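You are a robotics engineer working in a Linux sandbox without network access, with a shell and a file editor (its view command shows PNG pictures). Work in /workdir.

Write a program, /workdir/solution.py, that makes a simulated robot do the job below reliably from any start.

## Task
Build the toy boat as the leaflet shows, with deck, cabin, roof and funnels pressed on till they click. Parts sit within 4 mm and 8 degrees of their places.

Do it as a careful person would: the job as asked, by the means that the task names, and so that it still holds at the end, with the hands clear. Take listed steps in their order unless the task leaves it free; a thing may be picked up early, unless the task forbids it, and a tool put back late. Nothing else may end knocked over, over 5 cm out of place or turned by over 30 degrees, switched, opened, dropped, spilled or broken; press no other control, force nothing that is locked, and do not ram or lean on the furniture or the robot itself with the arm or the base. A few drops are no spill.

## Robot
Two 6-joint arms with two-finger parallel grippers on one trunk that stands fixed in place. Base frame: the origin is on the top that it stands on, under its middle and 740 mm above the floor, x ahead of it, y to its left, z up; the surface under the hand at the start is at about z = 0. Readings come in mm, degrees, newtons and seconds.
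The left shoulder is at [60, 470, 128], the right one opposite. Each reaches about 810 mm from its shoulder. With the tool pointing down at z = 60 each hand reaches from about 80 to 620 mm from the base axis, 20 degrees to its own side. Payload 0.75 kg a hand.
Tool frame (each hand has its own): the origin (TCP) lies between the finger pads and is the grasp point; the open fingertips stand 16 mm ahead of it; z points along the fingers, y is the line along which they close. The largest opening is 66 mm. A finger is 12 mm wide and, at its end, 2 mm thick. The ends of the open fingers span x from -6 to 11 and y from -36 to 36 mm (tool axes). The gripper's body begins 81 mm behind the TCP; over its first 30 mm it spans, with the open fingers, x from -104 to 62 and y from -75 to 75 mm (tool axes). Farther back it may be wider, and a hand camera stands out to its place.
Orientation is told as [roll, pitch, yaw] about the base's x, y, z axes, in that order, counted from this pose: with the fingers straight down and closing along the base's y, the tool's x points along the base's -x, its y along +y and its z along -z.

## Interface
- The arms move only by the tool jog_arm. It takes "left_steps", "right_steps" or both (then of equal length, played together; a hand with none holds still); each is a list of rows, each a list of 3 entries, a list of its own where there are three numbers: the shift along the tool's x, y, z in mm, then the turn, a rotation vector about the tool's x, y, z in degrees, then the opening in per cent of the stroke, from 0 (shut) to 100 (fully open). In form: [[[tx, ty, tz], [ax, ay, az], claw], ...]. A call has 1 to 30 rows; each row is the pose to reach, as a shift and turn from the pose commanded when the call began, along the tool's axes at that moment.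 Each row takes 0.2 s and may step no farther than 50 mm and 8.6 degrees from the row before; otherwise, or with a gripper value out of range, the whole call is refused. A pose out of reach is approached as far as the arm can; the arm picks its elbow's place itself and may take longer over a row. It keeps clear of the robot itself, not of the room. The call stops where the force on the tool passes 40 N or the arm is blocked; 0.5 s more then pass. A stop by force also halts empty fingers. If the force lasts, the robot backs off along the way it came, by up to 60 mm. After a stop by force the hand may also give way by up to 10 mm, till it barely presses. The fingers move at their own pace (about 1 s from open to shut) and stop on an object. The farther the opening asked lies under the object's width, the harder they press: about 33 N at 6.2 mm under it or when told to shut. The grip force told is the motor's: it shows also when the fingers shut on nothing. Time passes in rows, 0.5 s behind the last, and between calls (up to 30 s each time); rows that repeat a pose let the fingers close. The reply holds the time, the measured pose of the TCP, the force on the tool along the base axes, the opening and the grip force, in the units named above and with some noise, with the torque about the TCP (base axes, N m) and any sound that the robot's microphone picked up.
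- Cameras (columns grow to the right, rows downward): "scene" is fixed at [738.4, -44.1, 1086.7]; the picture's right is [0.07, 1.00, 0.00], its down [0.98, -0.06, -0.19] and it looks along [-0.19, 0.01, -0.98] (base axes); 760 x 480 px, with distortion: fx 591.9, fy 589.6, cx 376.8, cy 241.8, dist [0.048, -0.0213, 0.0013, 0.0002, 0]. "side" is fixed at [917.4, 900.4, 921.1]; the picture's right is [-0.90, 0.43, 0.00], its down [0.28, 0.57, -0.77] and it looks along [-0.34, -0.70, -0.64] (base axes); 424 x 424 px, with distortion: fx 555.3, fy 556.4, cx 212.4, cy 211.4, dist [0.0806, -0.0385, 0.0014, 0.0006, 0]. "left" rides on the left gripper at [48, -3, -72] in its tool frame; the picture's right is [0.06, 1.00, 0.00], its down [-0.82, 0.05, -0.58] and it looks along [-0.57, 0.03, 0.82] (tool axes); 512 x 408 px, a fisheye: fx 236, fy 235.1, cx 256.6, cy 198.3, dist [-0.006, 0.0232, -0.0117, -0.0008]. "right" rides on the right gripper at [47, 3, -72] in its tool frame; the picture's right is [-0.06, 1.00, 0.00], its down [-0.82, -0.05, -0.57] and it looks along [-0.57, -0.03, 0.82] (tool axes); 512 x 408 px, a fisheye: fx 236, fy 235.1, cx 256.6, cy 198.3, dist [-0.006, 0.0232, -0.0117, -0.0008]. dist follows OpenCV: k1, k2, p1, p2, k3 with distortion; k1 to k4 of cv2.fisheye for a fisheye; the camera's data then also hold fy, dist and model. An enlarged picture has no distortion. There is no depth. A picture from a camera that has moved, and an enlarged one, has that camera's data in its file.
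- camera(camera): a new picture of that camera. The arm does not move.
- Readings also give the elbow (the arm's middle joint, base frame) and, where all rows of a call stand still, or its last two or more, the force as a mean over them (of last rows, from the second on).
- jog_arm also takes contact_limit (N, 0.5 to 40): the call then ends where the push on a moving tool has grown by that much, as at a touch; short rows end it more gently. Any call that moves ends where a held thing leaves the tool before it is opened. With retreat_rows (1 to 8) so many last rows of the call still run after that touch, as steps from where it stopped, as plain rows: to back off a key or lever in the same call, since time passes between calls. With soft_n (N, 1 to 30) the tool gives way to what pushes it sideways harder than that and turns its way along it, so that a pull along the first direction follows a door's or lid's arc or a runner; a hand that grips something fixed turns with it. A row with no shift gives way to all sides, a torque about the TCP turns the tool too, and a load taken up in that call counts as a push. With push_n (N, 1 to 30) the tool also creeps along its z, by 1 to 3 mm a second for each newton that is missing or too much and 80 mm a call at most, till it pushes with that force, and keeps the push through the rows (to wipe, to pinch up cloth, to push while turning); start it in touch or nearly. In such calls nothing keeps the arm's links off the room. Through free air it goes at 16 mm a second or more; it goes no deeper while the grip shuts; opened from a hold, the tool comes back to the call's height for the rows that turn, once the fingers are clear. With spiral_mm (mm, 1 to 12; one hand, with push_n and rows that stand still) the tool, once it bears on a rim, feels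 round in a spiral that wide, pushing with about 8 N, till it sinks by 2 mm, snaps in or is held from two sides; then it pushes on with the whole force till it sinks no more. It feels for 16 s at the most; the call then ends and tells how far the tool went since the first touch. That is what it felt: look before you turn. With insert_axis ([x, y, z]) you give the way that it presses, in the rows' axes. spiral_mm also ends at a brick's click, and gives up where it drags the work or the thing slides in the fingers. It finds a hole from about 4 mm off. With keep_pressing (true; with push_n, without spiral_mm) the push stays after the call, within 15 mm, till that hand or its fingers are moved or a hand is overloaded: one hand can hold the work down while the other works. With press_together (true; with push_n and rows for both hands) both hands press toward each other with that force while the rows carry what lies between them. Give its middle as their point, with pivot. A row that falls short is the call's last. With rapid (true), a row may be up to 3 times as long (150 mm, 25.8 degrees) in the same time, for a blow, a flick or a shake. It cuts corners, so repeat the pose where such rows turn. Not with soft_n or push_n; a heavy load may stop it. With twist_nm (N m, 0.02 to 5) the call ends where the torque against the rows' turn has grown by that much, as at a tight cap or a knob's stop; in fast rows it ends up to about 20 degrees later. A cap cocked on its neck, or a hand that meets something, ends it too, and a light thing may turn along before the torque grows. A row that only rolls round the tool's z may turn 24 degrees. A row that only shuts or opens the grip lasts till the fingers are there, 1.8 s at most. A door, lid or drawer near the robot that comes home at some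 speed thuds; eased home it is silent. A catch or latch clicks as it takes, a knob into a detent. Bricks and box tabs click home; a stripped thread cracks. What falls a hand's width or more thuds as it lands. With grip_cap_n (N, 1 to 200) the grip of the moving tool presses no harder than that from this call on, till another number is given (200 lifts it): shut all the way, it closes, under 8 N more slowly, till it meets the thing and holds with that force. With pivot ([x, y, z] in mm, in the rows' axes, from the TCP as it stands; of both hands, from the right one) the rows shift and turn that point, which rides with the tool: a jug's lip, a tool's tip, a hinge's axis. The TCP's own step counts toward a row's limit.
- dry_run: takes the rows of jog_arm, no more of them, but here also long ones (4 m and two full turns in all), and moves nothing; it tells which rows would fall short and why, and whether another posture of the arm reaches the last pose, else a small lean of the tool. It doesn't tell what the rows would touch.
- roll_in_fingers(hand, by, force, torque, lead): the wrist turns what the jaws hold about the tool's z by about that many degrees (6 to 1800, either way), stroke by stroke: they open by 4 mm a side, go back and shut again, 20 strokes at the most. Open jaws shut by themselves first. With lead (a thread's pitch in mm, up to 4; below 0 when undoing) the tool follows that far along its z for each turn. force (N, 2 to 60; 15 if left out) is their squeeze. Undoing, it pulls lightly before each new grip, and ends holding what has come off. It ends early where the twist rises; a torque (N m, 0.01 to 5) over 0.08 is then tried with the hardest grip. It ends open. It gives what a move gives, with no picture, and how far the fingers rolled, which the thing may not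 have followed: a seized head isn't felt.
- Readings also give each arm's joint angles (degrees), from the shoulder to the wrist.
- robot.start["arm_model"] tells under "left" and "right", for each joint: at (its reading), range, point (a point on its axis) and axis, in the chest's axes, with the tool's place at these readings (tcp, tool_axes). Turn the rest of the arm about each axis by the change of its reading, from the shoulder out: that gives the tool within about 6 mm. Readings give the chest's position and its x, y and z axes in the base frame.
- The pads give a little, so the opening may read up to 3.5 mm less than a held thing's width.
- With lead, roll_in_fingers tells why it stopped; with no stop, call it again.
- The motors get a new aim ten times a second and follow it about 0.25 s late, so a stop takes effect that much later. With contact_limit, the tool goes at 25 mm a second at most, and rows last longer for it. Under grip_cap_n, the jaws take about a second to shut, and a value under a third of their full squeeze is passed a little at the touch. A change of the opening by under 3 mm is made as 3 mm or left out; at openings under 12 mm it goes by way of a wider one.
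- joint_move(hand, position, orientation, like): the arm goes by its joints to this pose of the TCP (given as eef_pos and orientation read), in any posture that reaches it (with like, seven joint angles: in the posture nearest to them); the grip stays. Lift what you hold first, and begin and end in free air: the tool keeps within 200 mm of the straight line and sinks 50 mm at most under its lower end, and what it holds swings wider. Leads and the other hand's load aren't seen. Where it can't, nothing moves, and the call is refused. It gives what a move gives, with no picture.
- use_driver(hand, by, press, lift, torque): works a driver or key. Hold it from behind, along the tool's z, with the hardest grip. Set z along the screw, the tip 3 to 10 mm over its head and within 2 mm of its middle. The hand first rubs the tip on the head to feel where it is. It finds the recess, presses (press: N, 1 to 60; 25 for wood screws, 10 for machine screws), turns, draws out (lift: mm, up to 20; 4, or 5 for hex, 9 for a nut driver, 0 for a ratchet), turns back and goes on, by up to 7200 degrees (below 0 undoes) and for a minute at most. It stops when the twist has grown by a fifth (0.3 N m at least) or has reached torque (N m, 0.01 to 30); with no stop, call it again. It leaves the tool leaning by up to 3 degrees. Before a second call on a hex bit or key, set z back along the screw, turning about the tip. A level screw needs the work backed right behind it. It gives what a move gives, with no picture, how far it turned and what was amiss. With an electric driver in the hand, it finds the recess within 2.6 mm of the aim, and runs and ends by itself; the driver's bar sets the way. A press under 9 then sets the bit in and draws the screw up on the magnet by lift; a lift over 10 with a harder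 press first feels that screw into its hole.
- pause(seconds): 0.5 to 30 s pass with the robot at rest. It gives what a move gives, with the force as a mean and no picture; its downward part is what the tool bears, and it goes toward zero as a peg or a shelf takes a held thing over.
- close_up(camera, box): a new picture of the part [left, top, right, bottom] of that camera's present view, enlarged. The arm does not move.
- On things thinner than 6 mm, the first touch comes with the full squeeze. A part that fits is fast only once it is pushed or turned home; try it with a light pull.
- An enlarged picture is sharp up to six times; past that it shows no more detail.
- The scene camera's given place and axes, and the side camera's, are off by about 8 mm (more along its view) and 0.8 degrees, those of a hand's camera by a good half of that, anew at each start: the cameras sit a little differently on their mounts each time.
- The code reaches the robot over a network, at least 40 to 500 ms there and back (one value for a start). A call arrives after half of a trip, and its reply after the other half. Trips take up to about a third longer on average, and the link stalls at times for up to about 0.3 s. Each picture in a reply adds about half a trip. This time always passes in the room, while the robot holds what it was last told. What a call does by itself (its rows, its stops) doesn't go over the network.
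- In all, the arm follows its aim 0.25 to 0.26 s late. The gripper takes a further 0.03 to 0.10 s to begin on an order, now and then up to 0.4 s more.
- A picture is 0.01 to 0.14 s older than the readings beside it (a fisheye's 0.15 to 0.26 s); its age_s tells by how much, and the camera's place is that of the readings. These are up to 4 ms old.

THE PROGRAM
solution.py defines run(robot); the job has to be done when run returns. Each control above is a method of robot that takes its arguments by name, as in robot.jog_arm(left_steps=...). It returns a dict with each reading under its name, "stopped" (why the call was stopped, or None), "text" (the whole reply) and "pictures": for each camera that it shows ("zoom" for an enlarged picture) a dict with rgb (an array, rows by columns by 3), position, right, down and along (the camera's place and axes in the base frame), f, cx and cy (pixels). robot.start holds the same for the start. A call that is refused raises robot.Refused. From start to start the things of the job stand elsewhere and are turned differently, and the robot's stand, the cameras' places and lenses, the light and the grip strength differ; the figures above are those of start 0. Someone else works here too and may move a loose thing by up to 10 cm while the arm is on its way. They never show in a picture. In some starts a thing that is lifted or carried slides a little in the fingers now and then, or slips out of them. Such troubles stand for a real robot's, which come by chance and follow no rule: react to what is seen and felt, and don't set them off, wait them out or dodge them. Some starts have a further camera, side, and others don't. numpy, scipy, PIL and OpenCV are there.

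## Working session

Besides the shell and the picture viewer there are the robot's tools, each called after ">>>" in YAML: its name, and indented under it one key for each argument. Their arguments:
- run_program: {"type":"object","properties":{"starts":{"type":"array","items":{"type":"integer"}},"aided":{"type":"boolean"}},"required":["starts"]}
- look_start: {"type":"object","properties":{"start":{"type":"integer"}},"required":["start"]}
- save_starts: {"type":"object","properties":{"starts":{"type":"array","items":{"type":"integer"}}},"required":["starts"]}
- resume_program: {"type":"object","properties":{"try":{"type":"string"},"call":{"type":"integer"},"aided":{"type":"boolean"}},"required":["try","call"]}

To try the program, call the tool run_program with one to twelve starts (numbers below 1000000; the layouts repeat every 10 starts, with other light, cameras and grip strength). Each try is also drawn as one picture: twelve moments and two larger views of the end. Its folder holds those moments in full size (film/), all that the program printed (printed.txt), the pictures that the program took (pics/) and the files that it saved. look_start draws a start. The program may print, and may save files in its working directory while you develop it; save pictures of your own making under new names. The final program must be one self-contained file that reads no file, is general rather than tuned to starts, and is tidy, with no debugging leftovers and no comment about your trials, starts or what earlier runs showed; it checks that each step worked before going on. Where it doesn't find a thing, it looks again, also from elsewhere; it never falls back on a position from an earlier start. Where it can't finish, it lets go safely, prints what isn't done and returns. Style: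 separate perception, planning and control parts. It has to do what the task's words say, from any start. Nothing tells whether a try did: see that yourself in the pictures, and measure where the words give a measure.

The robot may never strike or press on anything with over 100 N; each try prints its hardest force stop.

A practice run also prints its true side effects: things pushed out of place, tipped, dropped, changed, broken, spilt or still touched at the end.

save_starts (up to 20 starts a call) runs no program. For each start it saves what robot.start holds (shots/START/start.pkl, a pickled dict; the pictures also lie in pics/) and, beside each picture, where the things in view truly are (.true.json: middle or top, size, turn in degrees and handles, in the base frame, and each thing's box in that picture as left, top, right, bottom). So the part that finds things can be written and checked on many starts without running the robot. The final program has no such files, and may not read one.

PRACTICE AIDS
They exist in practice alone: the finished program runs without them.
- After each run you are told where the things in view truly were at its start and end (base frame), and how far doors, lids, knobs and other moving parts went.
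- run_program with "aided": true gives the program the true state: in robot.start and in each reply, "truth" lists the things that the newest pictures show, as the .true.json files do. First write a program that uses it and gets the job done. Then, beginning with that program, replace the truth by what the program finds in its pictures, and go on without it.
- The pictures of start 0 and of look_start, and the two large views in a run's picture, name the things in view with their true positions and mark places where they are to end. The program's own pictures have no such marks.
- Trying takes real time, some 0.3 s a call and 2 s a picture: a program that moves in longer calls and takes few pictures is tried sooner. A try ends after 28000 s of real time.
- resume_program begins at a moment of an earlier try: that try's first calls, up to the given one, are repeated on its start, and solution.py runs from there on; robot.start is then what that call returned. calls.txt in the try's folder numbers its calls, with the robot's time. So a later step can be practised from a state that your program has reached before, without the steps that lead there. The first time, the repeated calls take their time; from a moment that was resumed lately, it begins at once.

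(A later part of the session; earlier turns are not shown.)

```bash
cd /workdir && cat src/80_build.py src/40_fit.py
```

```text
# ======================================================================================
# Control: taking parts and putting them down
# ======================================================================================

TAKING = np.r_[1.3, 1.3, 1.4, np.array([2.5, 2.5, 2.5]) * DEG]
AIMING = np.r_[0.5, 0.5, 2.5, np.array([1.5, 1.5, 0.8]) * DEG]
HOVER, INSERTIONS = 4.0, 7
TOUCH, HARDEST_PRESS = 2.5, 33.0
CLOSE, WIDE = 14, 80


class Hands:
    """What an arm does with one part.  Each step is checked, and raises Trouble if it fails."""

    def __init__(self, world, table, eyes):
        self.world, self.table, self.eyes = world, table, eyes

    def travel(self, arm, goal, opening=None):
        solids = hand_solids(max(arm.width, opening or 0))
        if arm.held:
            corners = carry(arm.held.local, arm.held.cloud())
            (x0, y0, z0), (x1, y1, z1) = corners.min(0), corners.max(0)
            solids = np.vstack([solids, [z0, z1] + [x0, x1, y0, y1] * 2])
            self.world.loosen(arm.held, spread(1, 2))
        clutter = Clutter(self.table.standing(arm.held))
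        arm.follow(plan_route(arm.linkage, arm.hand.pose, goal, solids, clutter), opening)

    def park(self, arm):
        """Take the hand to its own side, out of the other arm's way and the fixed cameras' view."""
        side = np.sign(arm.linkage.shoulder[1])
        goal = tool_pose((350, 550 * side, 190), 15 * DEG * side, 0)
        if np.linalg.norm(arm.hand.pose[:3, 3] - goal[:3, 3]) > 30:
            self.travel(arm, goal)
        if arm.adrift:
            arm.engage()

    def expect(self, arm, thing, seen):
        """Give up a thing that was not seen in its place, unless the fingers still feel it."""
        if not seen and thing is not arm.held:
            thing.known = False
            raise Trouble(f"the {thing.name} is not where it was")

    def look_at(self, arm, part):
        self.expect(arm, part, self.eyes.look_at(arm.camera, part))

    def look_at_seat(self, arm, part, margin=CLOSE):
        """Measure the held part and the boat; where the view does not show the boat, take a wider one."""
        seen = any(self.eyes.look_at_seat(arm.camera, part, margin)[1] for margin in sorted({margin, WIDE}))
        self.expect(arm, self.table.hull, seen)

    def look_round(self, arms, thing, place):
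        """Search for a thing round a place with the hands' cameras."""
        for arm, tool in lookouts(arms, place, self.table.standing()):
            if not thing.found():
                self.travel(arm, tool, STROKE)
                self.eyes.balance(arm.camera)
                area = np.repeat(place, 2) + (-130, 130, -130, 130)
                self.eyes.seek(arm.camera, self.eyes.tiles(arm.camera, area), thing)
                self.park(arm)

    def take(self, arm, part, stance):
        grasp, planned = stance.grasp, part.pose
        over = carry(part.pose, part.cloud())[:, 2].max() - carry(part.pose @ grasp, PINCH)[2] + 32
        self.world.loosen(part, resting_spread(part.pose, 2, 2, 0.3, 0.3))
        self.travel(arm, raised(part.pose @ grasp, over), stance.opening)
        self.eyes.balance(arm.camera)
        for height, pace in ((over - 8, 10), (16, 10), (1, 4)):
            self.look_at(arm, part)
            turned = np.linalg.norm(twist_between(planned, part.pose)[3:])
            if turned > 14 * DEG or arm_margin(arm.linkage, part.pose @ grasp) < -10:
                raise Trouble(f"the {part.name} lies otherwise than was thought")
            arm.go(raised(part.pose @ grasp, height), pace)
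        arm.trim(inverse(grasp), part.pose, TAKING)
        arm.ease()
        miss = twist_between(part.pose @ grasp, arm.hand.pose)
        arm.grip(0)
        if not stance.hold.fills(arm.width):
            arm.grip(stance.opening)
            self.expect(arm, part, False)
        if part.home is None:
            part.home = part.pose
        arm.hold = stance.hold
        arm.held = self.world.put(part, arm.hand, inverse(twisted(grasp, miss * (1, 0, 1, 0, 1, 0))), spread(1, 1.5))
        arm.rise(5 if part is self.table.hull else 30)

    def let_go(self, arm, opening):
        part, arm.held = arm.held, None
        self.world.attach(part, None)
        arm.ease()
        arm.grip(opening)
        arm.rise(25)

    def tip(self, arm):
        """From now on, count the held part as standing if it had fallen, or as fallen if it stood."""
        old, (new, frame) = arm.held, arm.held.tipped()
        old.known, new.known = False, True
        arm.held = self.world.put(new, arm.hand, old.local @ frame, spread(1, 2))
        return new

    def set_down(self, arm, goal, stance):
        """Leave the held part at a pose on the table, which may stand it up or lay it down."""
        part, floor = arm.held, arm.held.lowest(goal)
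        self.travel(arm, raised(goal, 8) @ inverse(part.local))
        self.look_at(arm, part)
        arm.go(raised(goal, -1) @ inverse(part.local), 2, push=2)
        if lean_of(goal) > 60 * DEG:
            part = self.tip(arm)
        self.let_go(arm, stance.opening)
        frame = upright(np.r_[part.pose[:2, 3], floor - part.foot], np.arctan2(part.pose[1, 0], part.pose[0, 0]))
        self.world.put(part, None, frame, resting_spread(frame, 2, 2))
        self.look_at(arm, part)

    def seat(self, arm, stance):
        """Put the part that the arm holds on its seat, let go, and see that it sits."""
        part, strays = arm.held, []
        self.travel(arm, raised(part.target(), part.depth + 25) @ inverse(part.local))
        self.look_at_seat(arm, part, WIDE)
        try:
            if not any(self.insert(arm, part, strays) for _ in range(INSERTIONS)):
                raise Trouble(f"the {part.name} does not go in")
        except Trouble:
            if not part.clicked:
                raise
        self.let_go(arm, stance.opening)
        self.world.loosen(self.table.hull, resting_spread(self.table.hull.pose, 1, 0.4, 0.05, 0.05))
        for margin in (CLOSE, 3 * CLOSE):
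            spin = upright((0, 0, 0), part.miss()[5] * part.faced)
            self.world.put(part, part.support, inverse(part.support.seat) @ part.seat @ spin, spread(1.2, 1.6))
            seen = self.eyes.look_at_seat(arm.camera, part, margin)[0]
            if seen and part.faced:
                seen = self.eyes.look_at(arm.camera, part)
            self.note("after", part, arm)
            if part.clicked or seen and part.sits():
                return self.table.mark(part, True)
        self.world.attach(part, None)
        part.known = seen
        raise Trouble(f"the {part.name} does not sit right")

    def insert(self, arm, part, strays):
        """Aim the part from just above its seat, lower it and press it.  Returns whether it went home.

        `strays` gathers how far off its aim the part has come down, and the next aim allows for that.
        """
        aim = -sum(strays, np.zeros(2)) / (len(strays) + 1.5)
        self.hover(arm, part, shift(*aim, part.depth))
        self.note("hover", part, arm)
        for _ in range(2):
            arm.dip(part.local, max(part.miss()[2] - part.depth, 0) + 4.5)
            self.note("dip", part, arm)
            if part.entered() or arm.force[2] > TOUCH:
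                break
        strays.append(np.clip(part.miss()[:2] - aim, -2.5, 2.5))
        if self.lower(arm, part) and self.drive_home(arm, part):
            return True
        arm.rise(max(part.depth + HOVER - part.miss()[2], 2))
        return False

    def hover(self, arm, part, mouth):
        """Hold the part where a dip will take it to this pose, told in the frame of its seat."""
        arm.go(raised(part.target() @ mouth, HOVER + 0.5) @ inverse(part.local), 4)
        if arm.adrift:
            arm.engage()
        self.world.loosen(part, spread(0.3, 0.6))
        self.look_at_seat(arm, part)
        arm.trim(part.local, twisted(part.target() @ mouth, HOVER * arm.arc(part.local)[0]), AIMING, 5)

    def lower(self, arm, part):
        """Go on down with a light push, unless the part stands on the rim.  Returns whether it went in."""
        entered = part.entered()
        if entered or not part.snug:
            for height in sorted({max(part.depth - 6, 0), 0}, reverse=True):
                arm.go(raised(part.target(), height) @ inverse(part.local), 1.5, push=3)
                self.note("down", part, arm)
                entered = part.miss()[2] < height + 3.5
                if not entered:
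                    break
            self.world.loosen(self.table.hull, resting_spread(self.table.hull.pose, 1, 0.4, 0.05, 0.05))
        self.world.loosen(part, spread(0.5, 1.5))
        return entered

    def drive_home(self, arm, part):
        """See that the part is down on its seat, and press it till it clicks if it is made to."""
        self.look_at_seat(arm, part)
        self.note("seen", part, arm)
        miss = part.miss()
        if not part.clicks:
            return miss[2] < 2.2 and np.hypot(*miss[:2]) < 3.5 and np.hypot(*miss[3:5]) < 5 * DEG
        for force in (10, 17, 23, 28) if miss[2] < 2.9 and np.hypot(*miss[:2]) < 3.5 else ():
            if not part.clicked and arm.force[2] < HARDEST_PRESS:
                arm.press(force)
                self.note("press %d" % force, part, arm)
        return part.clicked

    def note(self, *what):
        pass

# ======================================================================================
# Perception: finding a shape's pose in a picture
# ======================================================================================

def ramp(value, low, high):
    return np.clip((value - low) / (high - low), 0, 1)


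class View:
    """A picture with its camera's optics."""

    def __init__(self, picture, cast=(0.03, -0.13)):
        self.rgb = np.asarray(picture["rgb"])[..., :3].astype(np.float32)
        self.size = np.array(self.rgb.shape[1::-1])
        axes = np.array([picture["right"], picture["down"], picture["along"]], float).T
        self.told = pose(Rotation.from_matrix(axes).as_matrix(), picture["position"])
        self.focal = np.array([picture["f"], picture.get("fy") or picture["f"]], float)
        self.centre = np.array([picture["cx"], picture["cy"]], float)
        self.model = picture.get("model")
        self.dist = np.array(picture["dist"], float) if self.model else None
        self.cast = cast
        self.layers = {}

    def project(self, points):
        x, y, z = np.moveaxis(np.asarray(points), -1, 0)
        k = self.dist
        if self.model == "fisheye":
            radius = np.maximum(np.hypot(x, y), 1e-9)
            angle = np.arctan2(radius, z)
            a2 = angle * angle
            gain = angle * (1 + a2 * (k[0] + a2 * (k[1] + a2 * (k[2] + a2 * k[3])))) / radius
            u, v = x * gain, y * gain
        else:
            u, v = x / np.maximum(z, 1e-3), y / np.maximum(z, 1e-3)
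            if self.model:
                r2 = np.minimum(u * u + v * v, 2.0)
                gain = 1 + r2 * (k[0] + r2 * (k[1] + r2 * k[4]))
                u, v = (u * gain + 2 * k[2] * u * v + k[3] * (r2 + 2 * u * u),
                        v * gain + k[2] * (r2 + 2 * v * v) + 2 * k[3] * u * v)
        return np.stack([u, v], -1) * self.focal + self.centre

    def rays(self, pixels):
        """Unit directions in the camera's frame."""
        pixels = np.asarray(pixels, float)
        plane = (pixels - self.centre) / self.focal
        for _ in range(6):
            if self.model == "fisheye":
                angle = np.maximum(np.linalg.norm(plane, axis=-1, keepdims=True), 1e-9)
                rays = np.concatenate([plane * np.sin(angle) / angle, np.cos(angle)], -1)
            else:
                rays = unit(np.concatenate([plane, np.ones_like(plane[..., :1])], -1))
            plane = plane + (pixels - self.project(rays)) / self.focal
        return rays

    def shows(self, points, margin=4):
        pixels = self.project(points)
        return ((pixels > margin) & (pixels < self.size - 1 - margin)).all(-1) & (unit(points)[..., 2] > 0.5)

    def layer(self, name, make):
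        if name not in self.layers:
            self.layers[name] = make()
        return self.layers[name]

    def tones(self):
        """Brightness and two colour differences, scaled so that faint edges weigh alike."""
        def make():
            r, g, b = np.moveaxis(self.rgb, -1, 0)
            tones = np.dstack([(r + g + b) / 3, 1.2 * (r - g), 1.2 * ((r + g) / 2 - b)])
            return cv2.GaussianBlur(tones, (0, 0), 0.7)
        return self.layer("tones", make)

    def chroma(self):
        """Log brightness, and log red and blue over green as they differ from the table top's."""
        def make():
            r, g, b = np.moveaxis(np.log(cv2.GaussianBlur(self.rgb, (0, 0), 0.8) + 4), -1, 0)
            return np.maximum(np.maximum(r, g), b), r - g - self.cast[0], b - g - self.cast[1]
        return self.layer("chroma", make)

    def likeness(self, paint):
        """How much each pixel looks like that paint, 0 to 1."""
        def make():
            light, red, blue = self.chroma()
            dark = np.percentile(light[::4, ::4], 80) - light
            if paint == BLUE:
                return ramp(blue - red, 0.15, 0.45) * ramp(blue, 0.08, 0.2) * ramp(red, 0.03, -0.05)
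            if paint == YELLOW:
                return ramp(-blue, 0.22, 0.5) * ramp(red, -0.1, 0.0) * ramp(red, 0.55, 0.4)
            if paint == RED:
                return ramp(red, 0.25, 0.6) * ramp(blue / np.maximum(red, 0.1), -0.55, -0.35)
            if paint == ORANGE:
                return ramp(red, 0.25, 0.55) * ramp(blue / np.maximum(red, 0.1), -0.25, -0.5)
            if paint == GREEN:
                return ramp(-red, 0.12, 0.35) * ramp(blue, 0.05, -0.1)
            if paint == BLACK:
                return ramp(dark, 0.25, 1.0) * ramp(np.hypot(red, blue), 0.5, 0.35)
            if paint == NAVY:
                return ramp(dark, 0.3, 0.8) * ramp(blue, 0.15, 0.35) * ramp(red, -0.6, -0.4)
            if paint == WHITE:
                return ramp(blue, -0.07, 0.01) * ramp(np.hypot(red, blue), 0.3, 0.18) * ramp(dark, 0.9, 0.5)
            if paint == GREY:
                return ramp(blue, -0.04, 0.08) * ramp(np.hypot(red, blue), 0.42, 0.3) * ramp(dark, 1.4, 1.0)
            return np.zeros_like(light)
        return self.layer(paint, lambda: make().astype(np.float32))


def sample(image, pixels):
    pixels = np.asarray(pixels, np.float32)
    return cv2.remap(image, pixels[..., 0], pixels[..., 1], cv2.INTER_LINEAR, borderMode=cv2.BORDER_REPLICATE)


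class Sighting:
    """A fitted pose in the camera's frame, what the picture tells about it, and how well it fits.

    match: how much of the outline lies on edges; share: how much of the outline is in view
    tint: how well the paint suits inside the outline; colour: how much better than outside it
    """

    def __init__(self, frame, information=np.zeros((6, 6)), match=0.0, share=0.0, tint=0.0, colour=0.0):
        self.frame, self.information = frame, information
        self.match, self.share, self.tint, self.colour = match, share, tint, colour


def edge_candidates(view, outline, frame, reach):
    """The likeliest picture edges across each outline point: offsets in pixels and strengths."""
    pixels, normal, tangent, scale = outline.in_picture(view, frame)
    steps = np.arange(-reach - 2, reach + 3)
    lines = pixels[:, None] + steps[:, None] * normal[:, None]
    tones = sum(sample(view.tones(), lines + k * tangent[:, None]) for k in (-3, -1.5, 0, 1.5, 3)) / 5
    slope = np.linalg.norm(tones[:, 2:] - tones[:, :-2], axis=2) / 2
    before, here, after = slope[:, :-2], slope[:, 1:-1], slope[:, 2:]
    offsets = steps[2:-2] + np.clip((after - before) / np.maximum(2 * (2 * here - before - after), 1e-6), -0.5, 0.5)
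    faint = 0.8 + 0.012 * tones[:, 2:-2, 0]
    strength = (here >= before) * (here > after) * ramp(here / faint, 0.5, 1.5) * (here / (here + 4 * faint))
    paints = np.tile([1.0, 0.0], (len(pixels), 1))
    for paint in set(outline.paint[outline.border]) - {PLAIN}:
        rows = outline.border & (outline.paint == paint)
        inner, outer = (sample(view.likeness(paint), lines[rows, 2:-2] + k * normal[rows, None]) for k in (-3, 3))
        trust, least = (0.5, 0.3) if paint in NEUTRAL else (0.85, 0.05)
        strength[rows] *= 1.5 * np.clip(1 - trust + trust * (inner - outer), least, 1)
        paints[rows] = np.c_[inner[:, reach], (inner - outer)[:, reach]]
    best = np.argsort(-strength, axis=1)[:, :4]
    return np.take_along_axis(offsets, best, 1), np.take_along_axis(strength, best, 1), scale, paints


def refine(view, shape, frame, expected, doubt, screens=None, reaches=(7, 4, 3)):
    """Fit the outline to the picture's edges, held by an expected pose and its covariance."""
    belief = np.linalg.inv(doubt)
    for reach in reaches:
        outline = Outline(view, shape, frame, screens)
        if len(outline.points) < 12:
            return Sighting(frame)
        offsets, strength, scale, paints = edge_candidates(view, outline, frame, reach)
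        slopes = np.c_[outline.normals, np.cross(outline.points, outline.normals)] * scale[:, None]
        softness = (outline.blur * scale) ** 2
        strayed, step = twist_between(expected, frame), np.zeros(6)
        for width in np.geomspace(reach / 2, max(reach / 5, 0.8), 6):
            misses = offsets - (slopes @ step)[:, None]
            odds = strength * np.exp(-misses ** 2 / (2 * (width ** 2 + softness))[:, None])
            odds /= odds.sum(1, keepdims=True) + 0.06
            trust = outline.weight / (2 * width ** 2 + 4 * softness + (0.25 * scale) ** 2)
            information = slopes.T @ (slopes * (trust * odds.sum(1))[:, None])
            pull = slopes.T @ (trust * (odds * offsets).sum(1))
            step = np.linalg.solve(information + belief, pull - belief @ strayed)
        frame = twisted(frame, step)
    tinted = outline.weight * (outline.border & (outline.paint != PLAIN))
    sighting = Sighting(frame, information, np.average(odds.sum(1), weights=outline.weight + 1e-9),
                        outline.weight.sum() / outline.whole, *np.average(paints, 0, tinted + 1e-9))
    sighting.detail = outline, slopes, trust * odds.sum(1), (odds * misses).sum(1) / (odds.sum(1) + 1e-9)  # dev
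    return sighting


def evidence(view, paints, grain):
    """Coarse maps for the search, `grain` pixels a cell: edges by direction, and paints."""
    def shrunk(image):
        return cv2.resize(image, None, fx=1 / grain, fy=1 / grain, interpolation=cv2.INTER_AREA)

    def edges():
        fine = max(1, grain // 2)
        tones = cv2.resize(view.tones(), None, fx=1 / fine, fy=1 / fine, interpolation=cv2.INTER_AREA)
        du, dv = cv2.Sobel(tones, -1, 1, 0) / 8, cv2.Sobel(tones, -1, 0, 1) / 8
        uu, uv, vv = (du * du).sum(2), (du * dv).sum(2), (dv * dv).sum(2)
        total = uu + vv + 1e-6
        strength = total / (total + (2 + 0.035 * tones[..., 0]) ** 2)
        maps = []
        for angle in np.arange(8) * np.pi / 8:
            c, s = np.cos(angle), np.sin(angle)
            aligned = strength * np.clip((c * c * uu + 2 * c * s * uv + s * s * vv) / total, 0, 1) ** 4
            aligned = cv2.dilate(aligned.astype(np.float32), np.ones((2 + (grain > 1),) * 2))
            maps.append(cv2.resize(aligned, shrunk(view.rgb[..., 0]).shape[::-1], interpolation=cv2.INTER_AREA))
        return np.array([cv2.GaussianBlur(m, (0, 0), 0.7) for m in maps])

    tints = {p: view.layer((p, grain), lambda: cv2.GaussianBlur(shrunk(view.likeness(p)), (0, 0), 0.7)) for p in paints}
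    return view.layer(("edges", grain), edges), tints


class Template:
    """A few points of an outline, to judge quickly how well each of many poses suits a picture."""

    def __init__(self, view, outline, frame, count):
        self.view, self.random = view, np.random.default_rng(len(outline.points))
        marks = np.cumsum(outline.weight) / outline.weight.sum()
        chosen = np.searchsorted(marks, (np.arange(count) + 0.5) / count)
        self.pixels, self.across, _, self.scale = (values[chosen] for values in outline.in_picture(view, frame))
        self.points, self.normals = outline.points[chosen], outline.normals[chosen]
        self.paint = np.where(outline.border, outline.paint, PLAIN)[chosen]
        self.bins = np.round(np.arctan2(self.across[:, 1], self.across[:, 0]) * 8 / np.pi).astype(int) % 8

    def scores(self, placed, grain, neutral):
        """One score for each copy of the points, placed in the camera's frame.

        `neutral` is the weight of paints that light and shade can mimic.
        """
        edges, tints = evidence(self.view, set(self.paint) - {PLAIN}, grain)
        cells = (self.view.project(placed) + 0.5) / grain
        limit = np.array(edges.shape[:0:-1]) - 1
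        whole = np.clip(cells, 0, limit).astype(int)
        total = edges[self.bins, whole[..., 1], whole[..., 0]].sum(1)
        for tint, image in tints.items():
            rows = self.paint == tint
            inner, outer = (np.clip(cells[:, rows] + k * self.across[rows], 0, limit).astype(int) for k in (-1.5, 1.5))
            contrast = image[inner[..., 1], inner[..., 0]] - image[outer[..., 1], outer[..., 0]]
            total += (neutral if tint in NEUTRAL else 1.5) * contrast.sum(1)
        return total / len(self.points)


def search(view, shape, expected, doubt, screens=None, keep=3):
    """The poses within the doubt whose outlines suit the picture best, from coarse to fine."""
    outline = Outline(view, shape, expected, screens, gap=2.0)
    if len(outline.points) < 12:
        return []
    template = Template(view, outline, expected, 140)
    points, normals, random = template.points, template.normals, template.random
    root = np.linalg.cholesky(doubt)
    slopes = np.c_[normals, np.cross(points, normals)] * template.scale[:, None] @ root
    sways, modes = np.linalg.eigh(slopes.T @ slopes / len(points))
    sways, root = np.sqrt(np.maximum(sways, 1e-9)), root @ modes
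    extent = np.sqrt(max(np.linalg.eigvalsh(np.cov(template.pixels.T))[0], 1))

    def scores(draws, grain):
        twists = draws @ root.T
        moved = points @ Rotation.from_rotvec(twists[:, 3:]).as_matrix().transpose(0, 2, 1) + twists[:, None, :3]
        return template.scores(carry(expected, moved), grain, 0.5) - 0.004 * (draws ** 2).sum(1)

    grain = int(2 ** np.clip(np.round(np.log2(min(sways[-1] / 2, extent / 3))), 1, 4))
    draws = 1.3 * random.standard_normal((2500, 6))
    while True:
        for _ in range(2):
            order = np.argsort(-scores(draws, grain))[:400]
            leaders = []
            while len(order) and len(leaders) < 12:
                leaders.append(draws[order[0]])
                order = order[np.linalg.norm((draws[order] - leaders[-1]) * sways, axis=1) > 1.2 * grain]
            stride = np.minimum(0.7 * grain / sways, 0.6)
            followers = np.repeat(leaders, 60, axis=0) + stride * random.standard_normal((60 * len(leaders), 6))
            draws = np.vstack([leaders, followers])
        if grain <= 2:
            return [twisted(expected, root @ leader) for leader in leaders[:keep]]
        grain //= 2


def scan(view, eye, shape, rests, area, ground, neutral):
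    """The likeliest poses of a shape that lies somewhere in an area, each with its score and doubt.

    The rests are its poses on a floor at the origin, up to 15 degrees apart; `eye` is the camera's
    pose, and `ground` tells the floor's height at places, or NaN where there is no room.
    """
    radius = max(np.linalg.norm(carry(rest, shape.cloud())[:, :2], axis=1).max() for rest in rests)
    pitch, to_camera = np.clip(radius / 6, 2.5, 8), inverse(eye)
    count = int(7 * DEG * radius / pitch) + 1
    sways = (np.arange(count) - (count - 1) / 2) * 15 * DEG / count
    spots = grid(area, pitch)
    spots[:, 2] = ground(spots)
    spots = spots[view.shows(carry(to_camera, spots), 10)]
    cells = np.floor((spots[:, :2] - area[::2]) / (0.33 * eye[2, 3])) @ (1, 100)
    found = []
    for cell in np.unique(cells):
        places = spots[cells == cell]
        middle, offsets = shift(*places.mean(0)), (places @ eye[:3, :3]).astype(np.float32)
        grain = max(2, round(pitch * view.focal[0] / np.linalg.norm(middle[:3, 3] - eye[:3, 3])))
        for rest in rests:
            frame = to_camera @ middle @ rest
            template = Template(view, Outline(view, shape, frame, gap=2.0, clipped=False), frame, 64)
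            for swayed in (upright((0, 0, 0), sway) @ rest for sway in sways):
                points = carry(to_camera @ swayed, template.points).astype(np.float32)
                scores = template.scores(points + offsets[:, None], grain, neutral)
                for _ in range(3):
                    best = scores.argmax()
                    found.append((scores[best], shift(*places[best]) @ swayed))
                    scores[np.linalg.norm(places - places[best], axis=1) < radius] = -np.inf
    found.sort(key=lambda entry: -entry[0])
    leaders = []
    for score, frame in found:
        if len(leaders) == 12 or score < 0.45 * found[0][0]:
            break
        steps = [twist_between(other, frame) for _, other, _ in leaders]
        if all(np.linalg.norm(step[:3]) > 0.6 * radius or np.linalg.norm(step[3:]) > 35 * DEG for step in steps):
            leaders.append((score, frame, resting_spread(frame, pitch, 6, 2.5, 1)))
    return leaders


def face_turn(view, frame):
    """How far the captain is turned from a pose in the camera's frame, as told by the grey spots of his eyes.

    Where they ought to show and do not, he is taken to face away.
    """
    angles = np.arange(180) * 2 * DEG
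    out = np.c_[np.cos(angles), np.sin(angles), 0 * angles]
    points = carry(frame, 7.7 * out + UP * np.arange(28, 34, 0.5)[:, None, None])
    facing = -(unit(points[8]) * (out @ frame[:3, :3].T)).sum(1)
    red, green, _ = np.moveaxis(sample(view.rgb, view.project(points)), -1, 0)
    skin = np.maximum(cv2.blur(red / np.exp(view.cast[0]) - green, (3, 2)), 0) + 1
    around = np.min([np.roll(skin[6:], 6, 1), np.roll(skin[6:], -6, 1), skin[1:-5]], axis=0)
    spots = ((around - skin[6:]) / np.maximum(around, 0.3 * np.median(skin[:, np.argsort(facing)[-40:]]))).max(0)
    spots = np.maximum(np.roll(spots, 1) + spots + np.roll(spots, -1), 0) / 3
    votes = (spots - 0.33) * ramp(facing, 0.1, 0.4)
    scores = np.roll(votes, 34) + np.roll(votes, 57)
    if scores.max() > 0.04:
        return wrapped(angles[scores.argmax()])
    return wrapped(angles[facing.argmin()] + np.pi / 2) if scores[0] < -0.22 else 0.0


def locate(view, shape, expected, doubt, screens=None):
    """The best fit of the shape near an expected pose in the camera's frame."""
    def worth(sighting):
        return sighting.match + 0.5 * sighting.colour - 0.004 * oddness(twist_between(expected, sighting.frame), doubt)

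    starts = search(view, shape, expected, doubt, screens) + [expected]
    best = max((refine(view, shape, start, expected, doubt, screens, (6, 4)) for start in starts), key=worth)
    return refine(view, shape, best.frame, expected, doubt, screens, (4, 3))
```

```bash
cd /workdir && cat src/50_world.py; ls runs | tail -12; cat runs/038_start72/printed.txt; sed -n 295,330p runs/038_start72/calls.txt | cut -c1-200; ls runs/038_start72/pics | tail -30
```

```text
# ======================================================================================
# Perception: one filter over the poses of the parts, the hands and the cameras
# ======================================================================================

STRAIGHTEST = 12 * DEG


class Body:
    """Something whose pose is estimated relative to a parent, or to the base if it has none."""

    def __init__(self, name):
        self.name, self.parent, self.local, self.slot = name, None, np.eye(4), None

    @property
    def pose(self):
        return self.local if self.parent is None else self.parent.pose @ self.local

    def own_slope(self):
        return np.eye(6)

    def nudge(self, change):
        self.local = twisted(self.local, change)

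    def rides_on(self, other):
        return self is other or (self.parent is not None and self.parent.rides_on(other))


class Linkage(Body):
    """An arm's joints.  Its estimated state is how far each joint truly is from its reading."""

    TURNING = [0, 1, 3, 4, 5, 6]

    def __init__(self, name, model, chest):
        super().__init__(name)
        self.home = np.radians(model["at"])[self.TURNING]
        self.points = carry(chest, model["point"])[self.TURNING]
        self.axes = unit(np.array(model["axis"])[self.TURNING] @ chest[:3, :3].T)
        self.tool = chest @ pose(Rotation.from_matrix(np.array(model["tool_axes"]).T).as_matrix(), model["tcp"])
        self.shoulder, elbow, wrist = self.points[[1, 2, 4]]
        self.lengths = np.linalg.norm([elbow - self.shoulder, wrist - elbow, self.tool[:3, 3] - wrist], axis=1)
        self.joints, self.offsets, self.reading = self.home, np.zeros(6), self.tool

    def forward(self, joints):
        """The tool's pose, and its twist for a turn of each joint."""
        frame, axes, points = np.eye(4), np.zeros((6, 3)), np.zeros((6, 3))
        for k in range(6):
            axes[k], points[k] = frame[:3, :3] @ self.axes[k], carry(frame, self.points[k])
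            rotation = turn(self.axes[k] * (joints[k] - self.home[k]))
            frame = frame @ pose(rotation, self.points[k] - rotation @ self.points[k])
        frame = frame @ self.tool
        return frame, np.c_[np.cross(axes, frame[:3, 3] - points) @ frame[:3, :3], axes @ frame[:3, :3]].T

    def solve(self, target, joints):
        """The joints near those given that bring the model's tool as close to the target as they can."""
        weights = np.r_[1, 1, 1, 300, 300, 300]
        for _ in range(25):
            frame, slope = self.forward(joints)
            slope, miss = slope * weights[:, None], twist_between(frame, target) * weights
            step = np.linalg.solve(slope.T @ slope + 25 * np.eye(6), slope.T @ miss)
            if joints[2] + step[2] < STRAIGHTEST:
                step = np.linalg.solve(slope.T @ slope + np.diag([25, 25, 1e12, 25, 25, 25]), slope.T @ miss)
                step[2] = (STRAIGHTEST - joints[2]) / 2
            joints = joints + step * min(1, 0.3 / (np.abs(step).max() + 1e-12))
            if np.abs(step).max() < 1e-5:
                break
        return joints

    def moved(self, change):
        """What the tool's pose would read after that change of the joints."""
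        return self.reading @ inverse(self.forward(self.joints)[0]) @ self.forward(self.joints + change)[0]

    def take(self, reading, joints):
        self.reading, self.joints = reading, self.solve(reading, joints)
        self.nudge(0)

    def own_slope(self):
        return self.slope

    def nudge(self, change):
        self.offsets = self.offsets + change
        self.local, self.slope = self.moved(self.offsets), self.forward(self.joints + self.offsets)[1]


class World:
    """A Kalman filter whose state is a twist for each body."""

    def __init__(self):
        self.bodies, self.covariance = [], np.zeros((0, 0))

    def put(self, body, parent, local, doubt):
        """Start a body's estimate afresh."""
        if body.slot is None:
            body.slot = slice(len(self.covariance), len(self.covariance) + 6)
            self.bodies.append(body)
            self.covariance = np.pad(self.covariance, (0, 6))
        body.parent, body.local = parent, local
        self.covariance[body.slot] = self.covariance[:, body.slot] = 0
        self.loosen(body, doubt)
        return body

    def loosen(self, body, doubt):
        self.covariance[body.slot, body.slot] += doubt

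    def fade(self, body, kept, doubt):
        """Let a body's offset from its parent drift back to nothing, give or take the doubt."""
        body.local = twisted(np.eye(4), kept * twist_between(np.eye(4), body.local))
        self.covariance[body.slot] *= kept
        self.covariance[:, body.slot] *= kept
        self.loosen(body, (1 - kept ** 2) * doubt)

    def slope(self, body):
        slope = np.zeros((6, len(self.covariance)))
        if body is not None:
            if body.parent is not None:
                slope = twist_map(inverse(body.local)) @ self.slope(body.parent)
            slope[:, body.slot] += body.own_slope()
        return slope

    def relative(self, body, base=None):
        """A body's pose in the frame of another, that pose's slope over the state, and its doubt."""
        frame = body.pose if base is None else inverse(base.pose) @ body.pose
        slope = self.slope(body) - twist_map(inverse(frame)) @ self.slope(base)
        return frame, slope, slope @ self.covariance @ slope.T + spread(1e-3, 1e-4)

    def attach(self, body, parent):
        """From now on the body moves with that parent."""
        frame, slope, _ = self.relative(body, parent)
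        change = np.eye(len(self.covariance))
        change[body.slot] = slope
        self.covariance = change @ self.covariance @ change.T
        body.parent, body.local = parent, frame

    def absorb(self, slope, doubt, information, pull):
        """Take in a measurement of a relative pose; `pull` is its information times its surprise."""
        belief = np.linalg.inv(doubt)
        after = np.linalg.inv(belief + information)
        gain = self.covariance @ slope.T @ belief
        self.covariance -= gain @ (doubt - after) @ gain.T
        self.covariance = (self.covariance + self.covariance.T) / 2
        change = gain @ after @ pull
        for body in self.bodies:
            body.nudge(change[body.slot])
037_start61
037_start64
038_start70
038_start71
038_start72
038_start73
038_start74
038_start75
038_start76
038_start77
038_start78
038_start79
Trouble: the right arm was stopped in row 10 (right hand): the held thing left the tool
Trouble: the hull is not to be found
Trouble: the hull is not to be found
Trouble: the hull is not to be found
Trouble: the hull is not to be found
Trouble: the hull is not to be found
Trouble: the hull is not to be found
Trouble: the hull is not to be found
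Trouble: the hull is not to be found
Not on the boat: deck, cabin, roof, aft funnel, fore funnel, orange buoy, white buoy, captain, mast
295 650.2 s jog_arm
296 651.4 s jog_arm
297 653.0 s jog_arm
298 655.3 s jog_arm
299 658.6 s jog_arm
300 661.9 s jog_arm
301 663.9 s jog_arm
302 667.6 s jog_arm
303 671.2 s jog_arm
304 672.4 s joint_move
305 672.9 s close_up
306 673.6 s close_up
307 674.6 s close_up
308 675.9 s close_up
309 681.4 s close_up
310 682.6 s close_up
311 688.4 s close_up
312 689.8 s close_up
313 696.1 s close_up
314 696.8 s close_up
315 701.8 s close_up
316 702.9 s close_up
317 708.1 s close_up
318 709.1 s close_up
319 715.1 s jog_arm
320 718.4 s jog_arm
321 718.9 s close_up
322 719.6 s close_up
323 738.3 s jog_arm
324 741.4 s jog_arm
325 745.0 s jog_arm
326 748.4 s jog_arm
327 748.9 s close_up
328 749.6 s close_up
329 768.9 s jog_arm
330 772.2 s jog_arm
463_zoom.json
463_zoom.png
464_zoom.json
464_zoom.png
465_zoom.json
465_zoom.png
467_zoom.json
467_zoom.png
468_zoom.json
468_zoom.png
471_zoom.json
471_zoom.png
472_zoom.json
472_zoom.png
474_zoom.json
474_zoom.png
475_zoom.json
475_zoom.png
476_zoom.json
476_zoom.png
477_zoom.json
477_zoom.png
479_zoom.json
479_zoom.png
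480_zoom.json
480_zoom.png
483_zoom.json
483_zoom.png
484_zoom.json
484_zoom.png
```

```bash
cd /workdir && cat dev/pm.py dev/res.py dev/x_drop.py dev/harness.py dev/cp.py dev/t_surv2.py; ls runs/038_start72 runs/038_start72/pics | head -20; python dev/pm.py 038_start72 /tmp/m72.png 3 305 306 307 308 309 310
```

```text
"""python dev/pm.py RUN OUT COLS call...: montage of the pictures taken at these calls"""
import sys,glob,os,cv2;sys.path.insert(0,'/workdir/dev')
from mont import mont
run='runs/'+sys.argv[1];calls=[int(l.split()[0]) for l in open(run+'/calls.txt') if l.split()[3] in('camera','close_up')]
fs=sorted(f for f in glob.glob(run+'/pics/*.png') if not os.path.basename(f).startswith('000'));fs.sort(key=lambda f:int(os.path.basename(f).split('_')[0]))
print(len(calls),len(fs));M=dict(zip(calls,fs));ims=[]
for c in map(int,sys.argv[4:]):
    im=cv2.imread(M[c]);im=cv2.resize(im,None,fx=400/max(im.shape),fy=400/max(im.shape),interpolation=cv2.INTER_AREA);cv2.putText(im,str(c),(4,16),0,.55,(0,255,255),2);ims.append(im)
mont(ims,sys.argv[2],int(sys.argv[3]))
"""python dev/res.py RUN CALL [x_file]: build a solution.py that goes on from a checkpoint"""
import sys;sys.path.insert(0,'/workdir/dev')
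import core
s=core.source()+'\n\n'+open('/workdir/dev/harness.py').read()+'''
def tweak(J): pass
'''+''.join(open('/workdir/dev/'+f+'.py').read() for f in sys.argv[3:])+'''
def run(robot):
    begin(robot);J=restore('/workdir/runs/%s/cp_%s.pkl');Job.start_up=lambda s:None;tweak(J);J.build()
    print('left',[p.name for p in J.table.waiting()]);SPY.camera(camera='scene');print('t',SPY.t)
'''%tuple(sys.argv[1:3])
open('/workdir/solution.py','w').write(s);compile(s,'solution.py','exec')
DROPPED=set()
@wrap(Hands,'seat')
def _(old,self,arm,stance):
    part=arm.held;key=int(abs(SPY.start['left_eef_pos'][1])*10);rng=np.random.default_rng(key+SPY.n);tipping=key%2
    if part.name in DROPPED or tipping and len(part.forms)==1: return old(self,arm,stance)
    DROPPED.add(part.name)
    if tipping:
        goal=raised(arm.hand.pose,25);lean=np.arctan2(goal[:3,2]@np.cross(goal[:3,1],UP),-goal[2,2])
        opts=[goal@shift(*PINCH)@pose(turn(EY*a*DEG))@shift(*-PINCH) for a in(45,-45,35,-35)]
        goal=max(opts,key=lambda g:min(arm_margin(arm.linkage,g),15)+min(lean_of(g)/DEG,135));self.travel(arm,goal)
    else:
        goal=raised(part.target(),part.depth+25)@inverse(part.local)
        route=plan_route(arm.linkage,arm.hand.pose,goal,hand_solids(arm.width),Clutter(self.table.standing(part)))
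        arm.follow(route[:rng.integers(2,6)])
    log('@@ drop',SPY.n,part.name,'tipping' if tipping else 'straight',part.pose[:3,3],'lean %.0f'%(lean_of(part.pose)/DEG))
    arm.grip(min(arm.width+10,66));arm.grip(0);raise Trouble('dropped')
# ---------------- development only ----------------
import pickle,io,sys,time,os,json,builtins
sys.path.insert(0,'/workdir/dev')
from draw import overlay
np.set_printoptions(suppress=True,precision=1,linewidth=200)
NAMES={'hull':'boat hull','aft weight':'ballast weight','fore weight':'ballast weight','axle':'paddle wheel axle','deck':'boat deck','cabin':'boat cabin','roof':'cabin roof','aft funnel':'boat funnel','fore funnel':'boat funnel','orange buoy':'orange lifebuoy','white buoy':'white lifebuoy','captain':'toy captain','mast':'boat mast'}
def log(*a):
    with open('log.txt','a') as f: builtins.print(*a,file=f)
def print(*a):
    log('##',SPY.n,*a);builtins.print(SPY.n,*[str(x)[:110] for x in a])
def truth_pose(t):
    c=np.array(t['centre'],float);c[2]=t['foot_top_z'][0] if 'axle' not in t['name'] else c[2]
    return upright(c,t['yaw']*DEG)
class Spy:
    def __init__(s,robot,n=0): s.r=robot;s.start=robot.start;s.Refused=robot.Refused;s.n=n;s.truth=[];s.t=0;s.known=[];s.last=None
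    def __getattr__(s,name):
        def call(**k):
            r=getattr(s.r,name)(**k);s.n+=1;s.t=r.get('time_s',s.t);s.last=r
            if 'truth' in r and r.get('pictures'):
                T=r['truth'];s.truth=T['things'] if isinstance(T,dict) else T
                with open('truth.jsonl','a') as f: f.write(json.dumps([s.n,s.t,k.get('camera'),[{q:t.get(q) for q in('name','centre','yaw','tilt','foot_top_z')} for t in s.truth if 'centre' in t]])+'\n')
            extra={k:v for k,v in r.items() if k in('sound','sounds','heard')}
            if r['stopped']: log(r['text'][:400])
            if r['stopped'] or extra: log('   !',s.n,name,r['stopped'],extra)
            return r
        return call
SPY=None
class P(pickle.Pickler):
    def persistent_id(s,o):
        if o is SPY: return 'robot'
        if isinstance(o,type) and globals().get(o.__name__) is o and o.__module__==__name__: return o.__name__
class U(pickle.Unpickler):
    def persistent_load(s,n): return SPY if n=='robot' else globals()[n]
def checkpoint(J):
    P(open('cp_%d.pkl'%SPY.n,'wb')).dump((SPY.n,J));log('== checkpoint call',SPY.n,'t',SPY.t,'real %.0f cpu %.0f'%(time.time()-T0,time.process_time()))
def restore(path):
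    SPY.n,J=U(open(path,'rb')).load();J.mishaps=(Trouble,SPY.Refused);exec(open('/workdir/dev/upgrade.py').read(),globals());return upgrade(J)
T0=time.time()
def wrap(cls,name):
    def deco(f):
        old=getattr(cls,name);setattr(cls,name,lambda self,*a,**k:f(old,self,*a,**k))
    return deco
def dump_view(v):
    if not hasattr(v,'tag'):
        v.tag='view_%04d_%d'%(SPY.n,len([f for f in os.listdir('.') if f.startswith('view_%04d'%SPY.n)]))
        cv2.imwrite(v.tag+'.jpg',v.rgb[...,::-1].astype(np.uint8),[cv2.IMWRITE_JPEG_QUALITY,97,cv2.IMWRITE_JPEG_SAMPLING_FACTOR,cv2.IMWRITE_JPEG_SAMPLING_FACTOR_444])
        with open('views.jsonl','a') as f: f.write(json.dumps(dict(tag=v.tag,focal=v.focal.tolist(),centre=v.centre.tolist(),model=v.model,dist=None if v.dist is None else v.dist.tolist(),cast=[float(c) for c in v.cast]))+'\n')
@wrap(Eyes,'sight')
def _(old,self,camera,view,body,slack=1.0):
    e=self.world.relative(body,camera)[0];s=old(self,camera,view,body,slack);d=twist_between(e,s.frame)
    if camera.arm or merit_of(s)<1.25:
        fr=inverse(camera.pose);dump_view(view)
        with open('sights.jsonl','a') as f: f.write(json.dumps(dict(n=SPY.n,view=view.tag,cam=camera.name,body=body.name,slack=slack,held=bool(camera.arm and camera.arm.held is body),riders=[p.name for p in body.riders],parts={p.name:(fr@p.pose).round(5).tolist() for q in self.table.parts for p in q.forms if p.known or p is body},hand=camera.arm and (fr@camera.arm.hand.pose).round(5).tolist(),width=camera.arm and camera.arm.width,doubt=self.world.relative(body,camera)[2].tolist(),frame=s.frame.round(5).tolist(),match=s.match,colour=s.colour,share=s.share,campose=camera.pose.round(5).tolist()))+'\n')
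        log('     see %d %s %s%s m%.2f c%.2f s%.2f'%(SPY.n,camera.name,body.name,' wide' if slack>3 else '',s.match,s.colour,s.share),d[:3],d[3:]/DEG)
        view.marks=getattr(view,'marks',[])+[s]
        cv2.imwrite('fit_%04d.jpg'%SPY.n,overlay(view,view.marks,1.25,'%d %s'%(SPY.n,body.name)))
    return s
@wrap(Eyes,'adopt')
def _(old,self,camera,thing,s,rest):
    old(self,camera,thing,s,rest);log('   found',SPY.n,camera.name,thing.name,'m%.2f c%.2f'%(s.match,s.colour),thing.pose[:3,3],'h%.0f lean%.0f'%(heading_of(thing.pose)/DEG,lean_of(thing.pose)/DEG))
def note(self,what,part,arm):
    m=part.miss();log('  ',SPY.n,what,part.name,m[:3],m[3:]/DEG,'F',arm.force,'w',arm.width)
Hands.note=note
@wrap(Hands,'take')
def _(old,self,arm,part,st):
    a=part.pose@st.grasp;log('-- take',SPY.n,part.name,part.pose[:3,3],arm.side,'t%d h%d cost%.0f open%d'%(np.arctan2(a[:3,2]@np.cross(a[:3,1],UP),-a[2,2])/DEG,np.arctan2(-a[0,1],a[1,1])/DEG,st.cost,st.opening));old(self,arm,part,st);log('   held',arm.width)
@wrap(Arm,'trim')
def _(old,self,tip,target,tol,*b):
    n,t=SPY.n,SPY.t;a=twist_between(self.hand.pose@tip,target);r=old(self,tip,target,tol,*b);m=twist_between(self.hand.pose@tip,target)
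    log('     trim',r,SPY.n-n,'calls %.0fs'%(SPY.t-t),a[:3],'->',m[:3],m[3:]/DEG,'sag',(self.sag/DEG).round(2).tolist());return r
@wrap(Arm,'send')
def _(old,self,commands,opening=None):
    before=self.linkage.joints;old(self,commands,opening);s=self.side
    with open('arm.jsonl','a') as f: f.write(json.dumps(dict(n=SPY.n,t=SPY.t,side=s,by=sys._getframe(2).f_code.co_name,rows=len(commands),before=before.tolist(),joints=self.linkage.joints.tolist(),lead=self.lead().tolist(),sag=self.sag.tolist(),force=self.force.tolist(),torque=list(SPY.last[s+'_torque']),held=self.held and self.held.name,adrift=self.adrift,grip=SPY.last[s+'_grip_force'],width=self.width))+'\n')
@wrap(Job,'advance')
def _(old,self):
    m,self.mishaps=self.mishaps,None;checkpoint(self);self.mishaps=m;old(self)
def begin(robot):
    global SPY;SPY=Spy(robot);return SPY
_run=run
def run(robot):
    _run(begin(robot));SPY.camera(camera='scene');print('t',SPY.t,'real %.0f cpu %.0f'%(time.time()-T0,time.process_time()))
"""load a checkpoint into the present sources"""
import sys,pickle,time,json,glob,os
sys.path.insert(0,'/workdir/dev')
import core
core.load(globals(),'99')
np.set_printoptions(suppress=True,precision=1,linewidth=200)
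class _U(pickle.Unpickler):
    def persistent_load(s,n): return None if n=='robot' else globals()[n]
def load_cp(path):
    n,J=_U(open(path,'rb')).load();J.mishaps=(Trouble,);return upgrade(J)
def describe(arm,frame,grasp,merit=0):
    a=frame@grasp;h=np.arctan2(-a[0,1],a[1,1])/DEG
    return '%s t%d h%d m%.0f'%(arm.side[0],np.arctan2(a[:3,2]@np.cross(a[:3,1],UP),-a[2,2])/DEG,h,merit)

exec(open('/workdir/dev/upgrade.py').read())
"""replay the first survey of earlier aided runs with several floors"""
exec(open('/workdir/dev/cp.py').read())
from PIL import Image
NAMES={'hull':'boat hull','aft weight':'ballast weight','fore weight':'ballast weight','axle':'paddle wheel axle','deck':'boat deck','cabin':'boat cabin','roof':'cabin roof','aft funnel':'boat funnel','fore funnel':'boat funnel','orange buoy':'orange lifebuoy','white buoy':'white lifebuoy','captain':'toy captain','mast':'boat mast'}
def pic(f):
    d=json.load(open(f[:-3]+'json'));d['rgb']=np.array(Image.open(f))[...,:3];return d
def oldpose(run):
    return load_cp(sorted(glob.glob(run+'/cp_*'),key=lambda f:int(f.split('_')[-1][:-4]))[0])
for run in sorted(sum((glob.glob('runs/'+a+'*') for a in sys.argv[1:]),[])):
    J0=oldpose(run);n0=min(int(f.split('_')[-1][:-4]) for f in glob.glob(run+'/cp_*'))
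    calls=[int(l.split()[0]) for l in open(run+'/calls.txt') if l.split()[3] in('camera','close_up')]
    fs=sorted((f for f in glob.glob(run+'/pics/*.png') if not os.path.basename(f).startswith('000')),key=lambda f:int(os.path.basename(f).split('_')[0]))
    q=[f for c,f in zip(calls,fs) if c<=n0][4:]
    T={}
    for l in open(run+'/truth.jsonl'):
        n,t,cam,X=json.loads(l)
        if n<=n0:
            for x in X: T[(x['name'],tuple(x['centre']))]=x
    P=[pic(f) for f in q];res=[]
    for floor in (spread(.12,.12),spread(.3,.7)):
        FAR_FLOOR=floor
        class R:
            start={'pictures':{'scene':pic(run+'/pics/000_scene.png')}}
            def close_up(s,camera,box=None):
                c=np.array([box[0]+box[2],box[1]+box[3]])/2;w=View(s.start['pictures']['scene']);ray=w.told[:3,:3]@w.rays(c[None])[0];f=760/(box[2]-box[0])*w.focal[0]
                def cost(p):
                    v=View(p);return np.linalg.norm(v.told[:3,:3]@v.rays((v.size/2)[None])[0]-ray)+.1*abs(np.log(v.focal[0]/f))
                p=min(P,key=cost);return {'pictures':{'zoom':p,camera:p}}
        W,Tb=World(),Table();E=Eyes(R(),W,[],Tb);J=Job.__new__(Job);J.world,J.table,J.eyes,J.arms=W,Tb,E,[];J.take_stock()
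        e=[]
        for p in Tb.parts:
            if not p.known: e.append([np.nan]*3);continue
            t=min((x for x in T.values() if x['name']==NAMES[p.name]),key=lambda x:np.linalg.norm(np.subtract(x['centre'][:2],p.pose[:2,3])))
            per=p.period or 1e-9;dy=((heading_of(p.pose)-t['yaw']*DEG+per/2)%per-per/2)/DEG if p.name!='axle' else 0
            e.append([*(p.pose[:2,3]-t['centre'][:2]),dy])
        e=np.array(e);res.append('miss %d xy mean %s spread %.1f yaw %.1f'%(np.isnan(e[:,0]).sum(),np.nanmean(e[:,:2],0).round(0),np.nanstd(e[:,:2],0).max(),np.nanmax(abs(e[:,2]))))
    print(run[5:],' | '.join(res),flush=True)
runs/038_start72:
calls.txt
film
film.png
pics
printed.txt
solution.py

runs/038_start72/pics:
000_left.json
000_left.png
000_right.json
000_right.png
000_scene.json
000_scene.png
000_side.json
000_side.png
006_zoom.json
006_zoom.png
008_zoom.json
172 172
```

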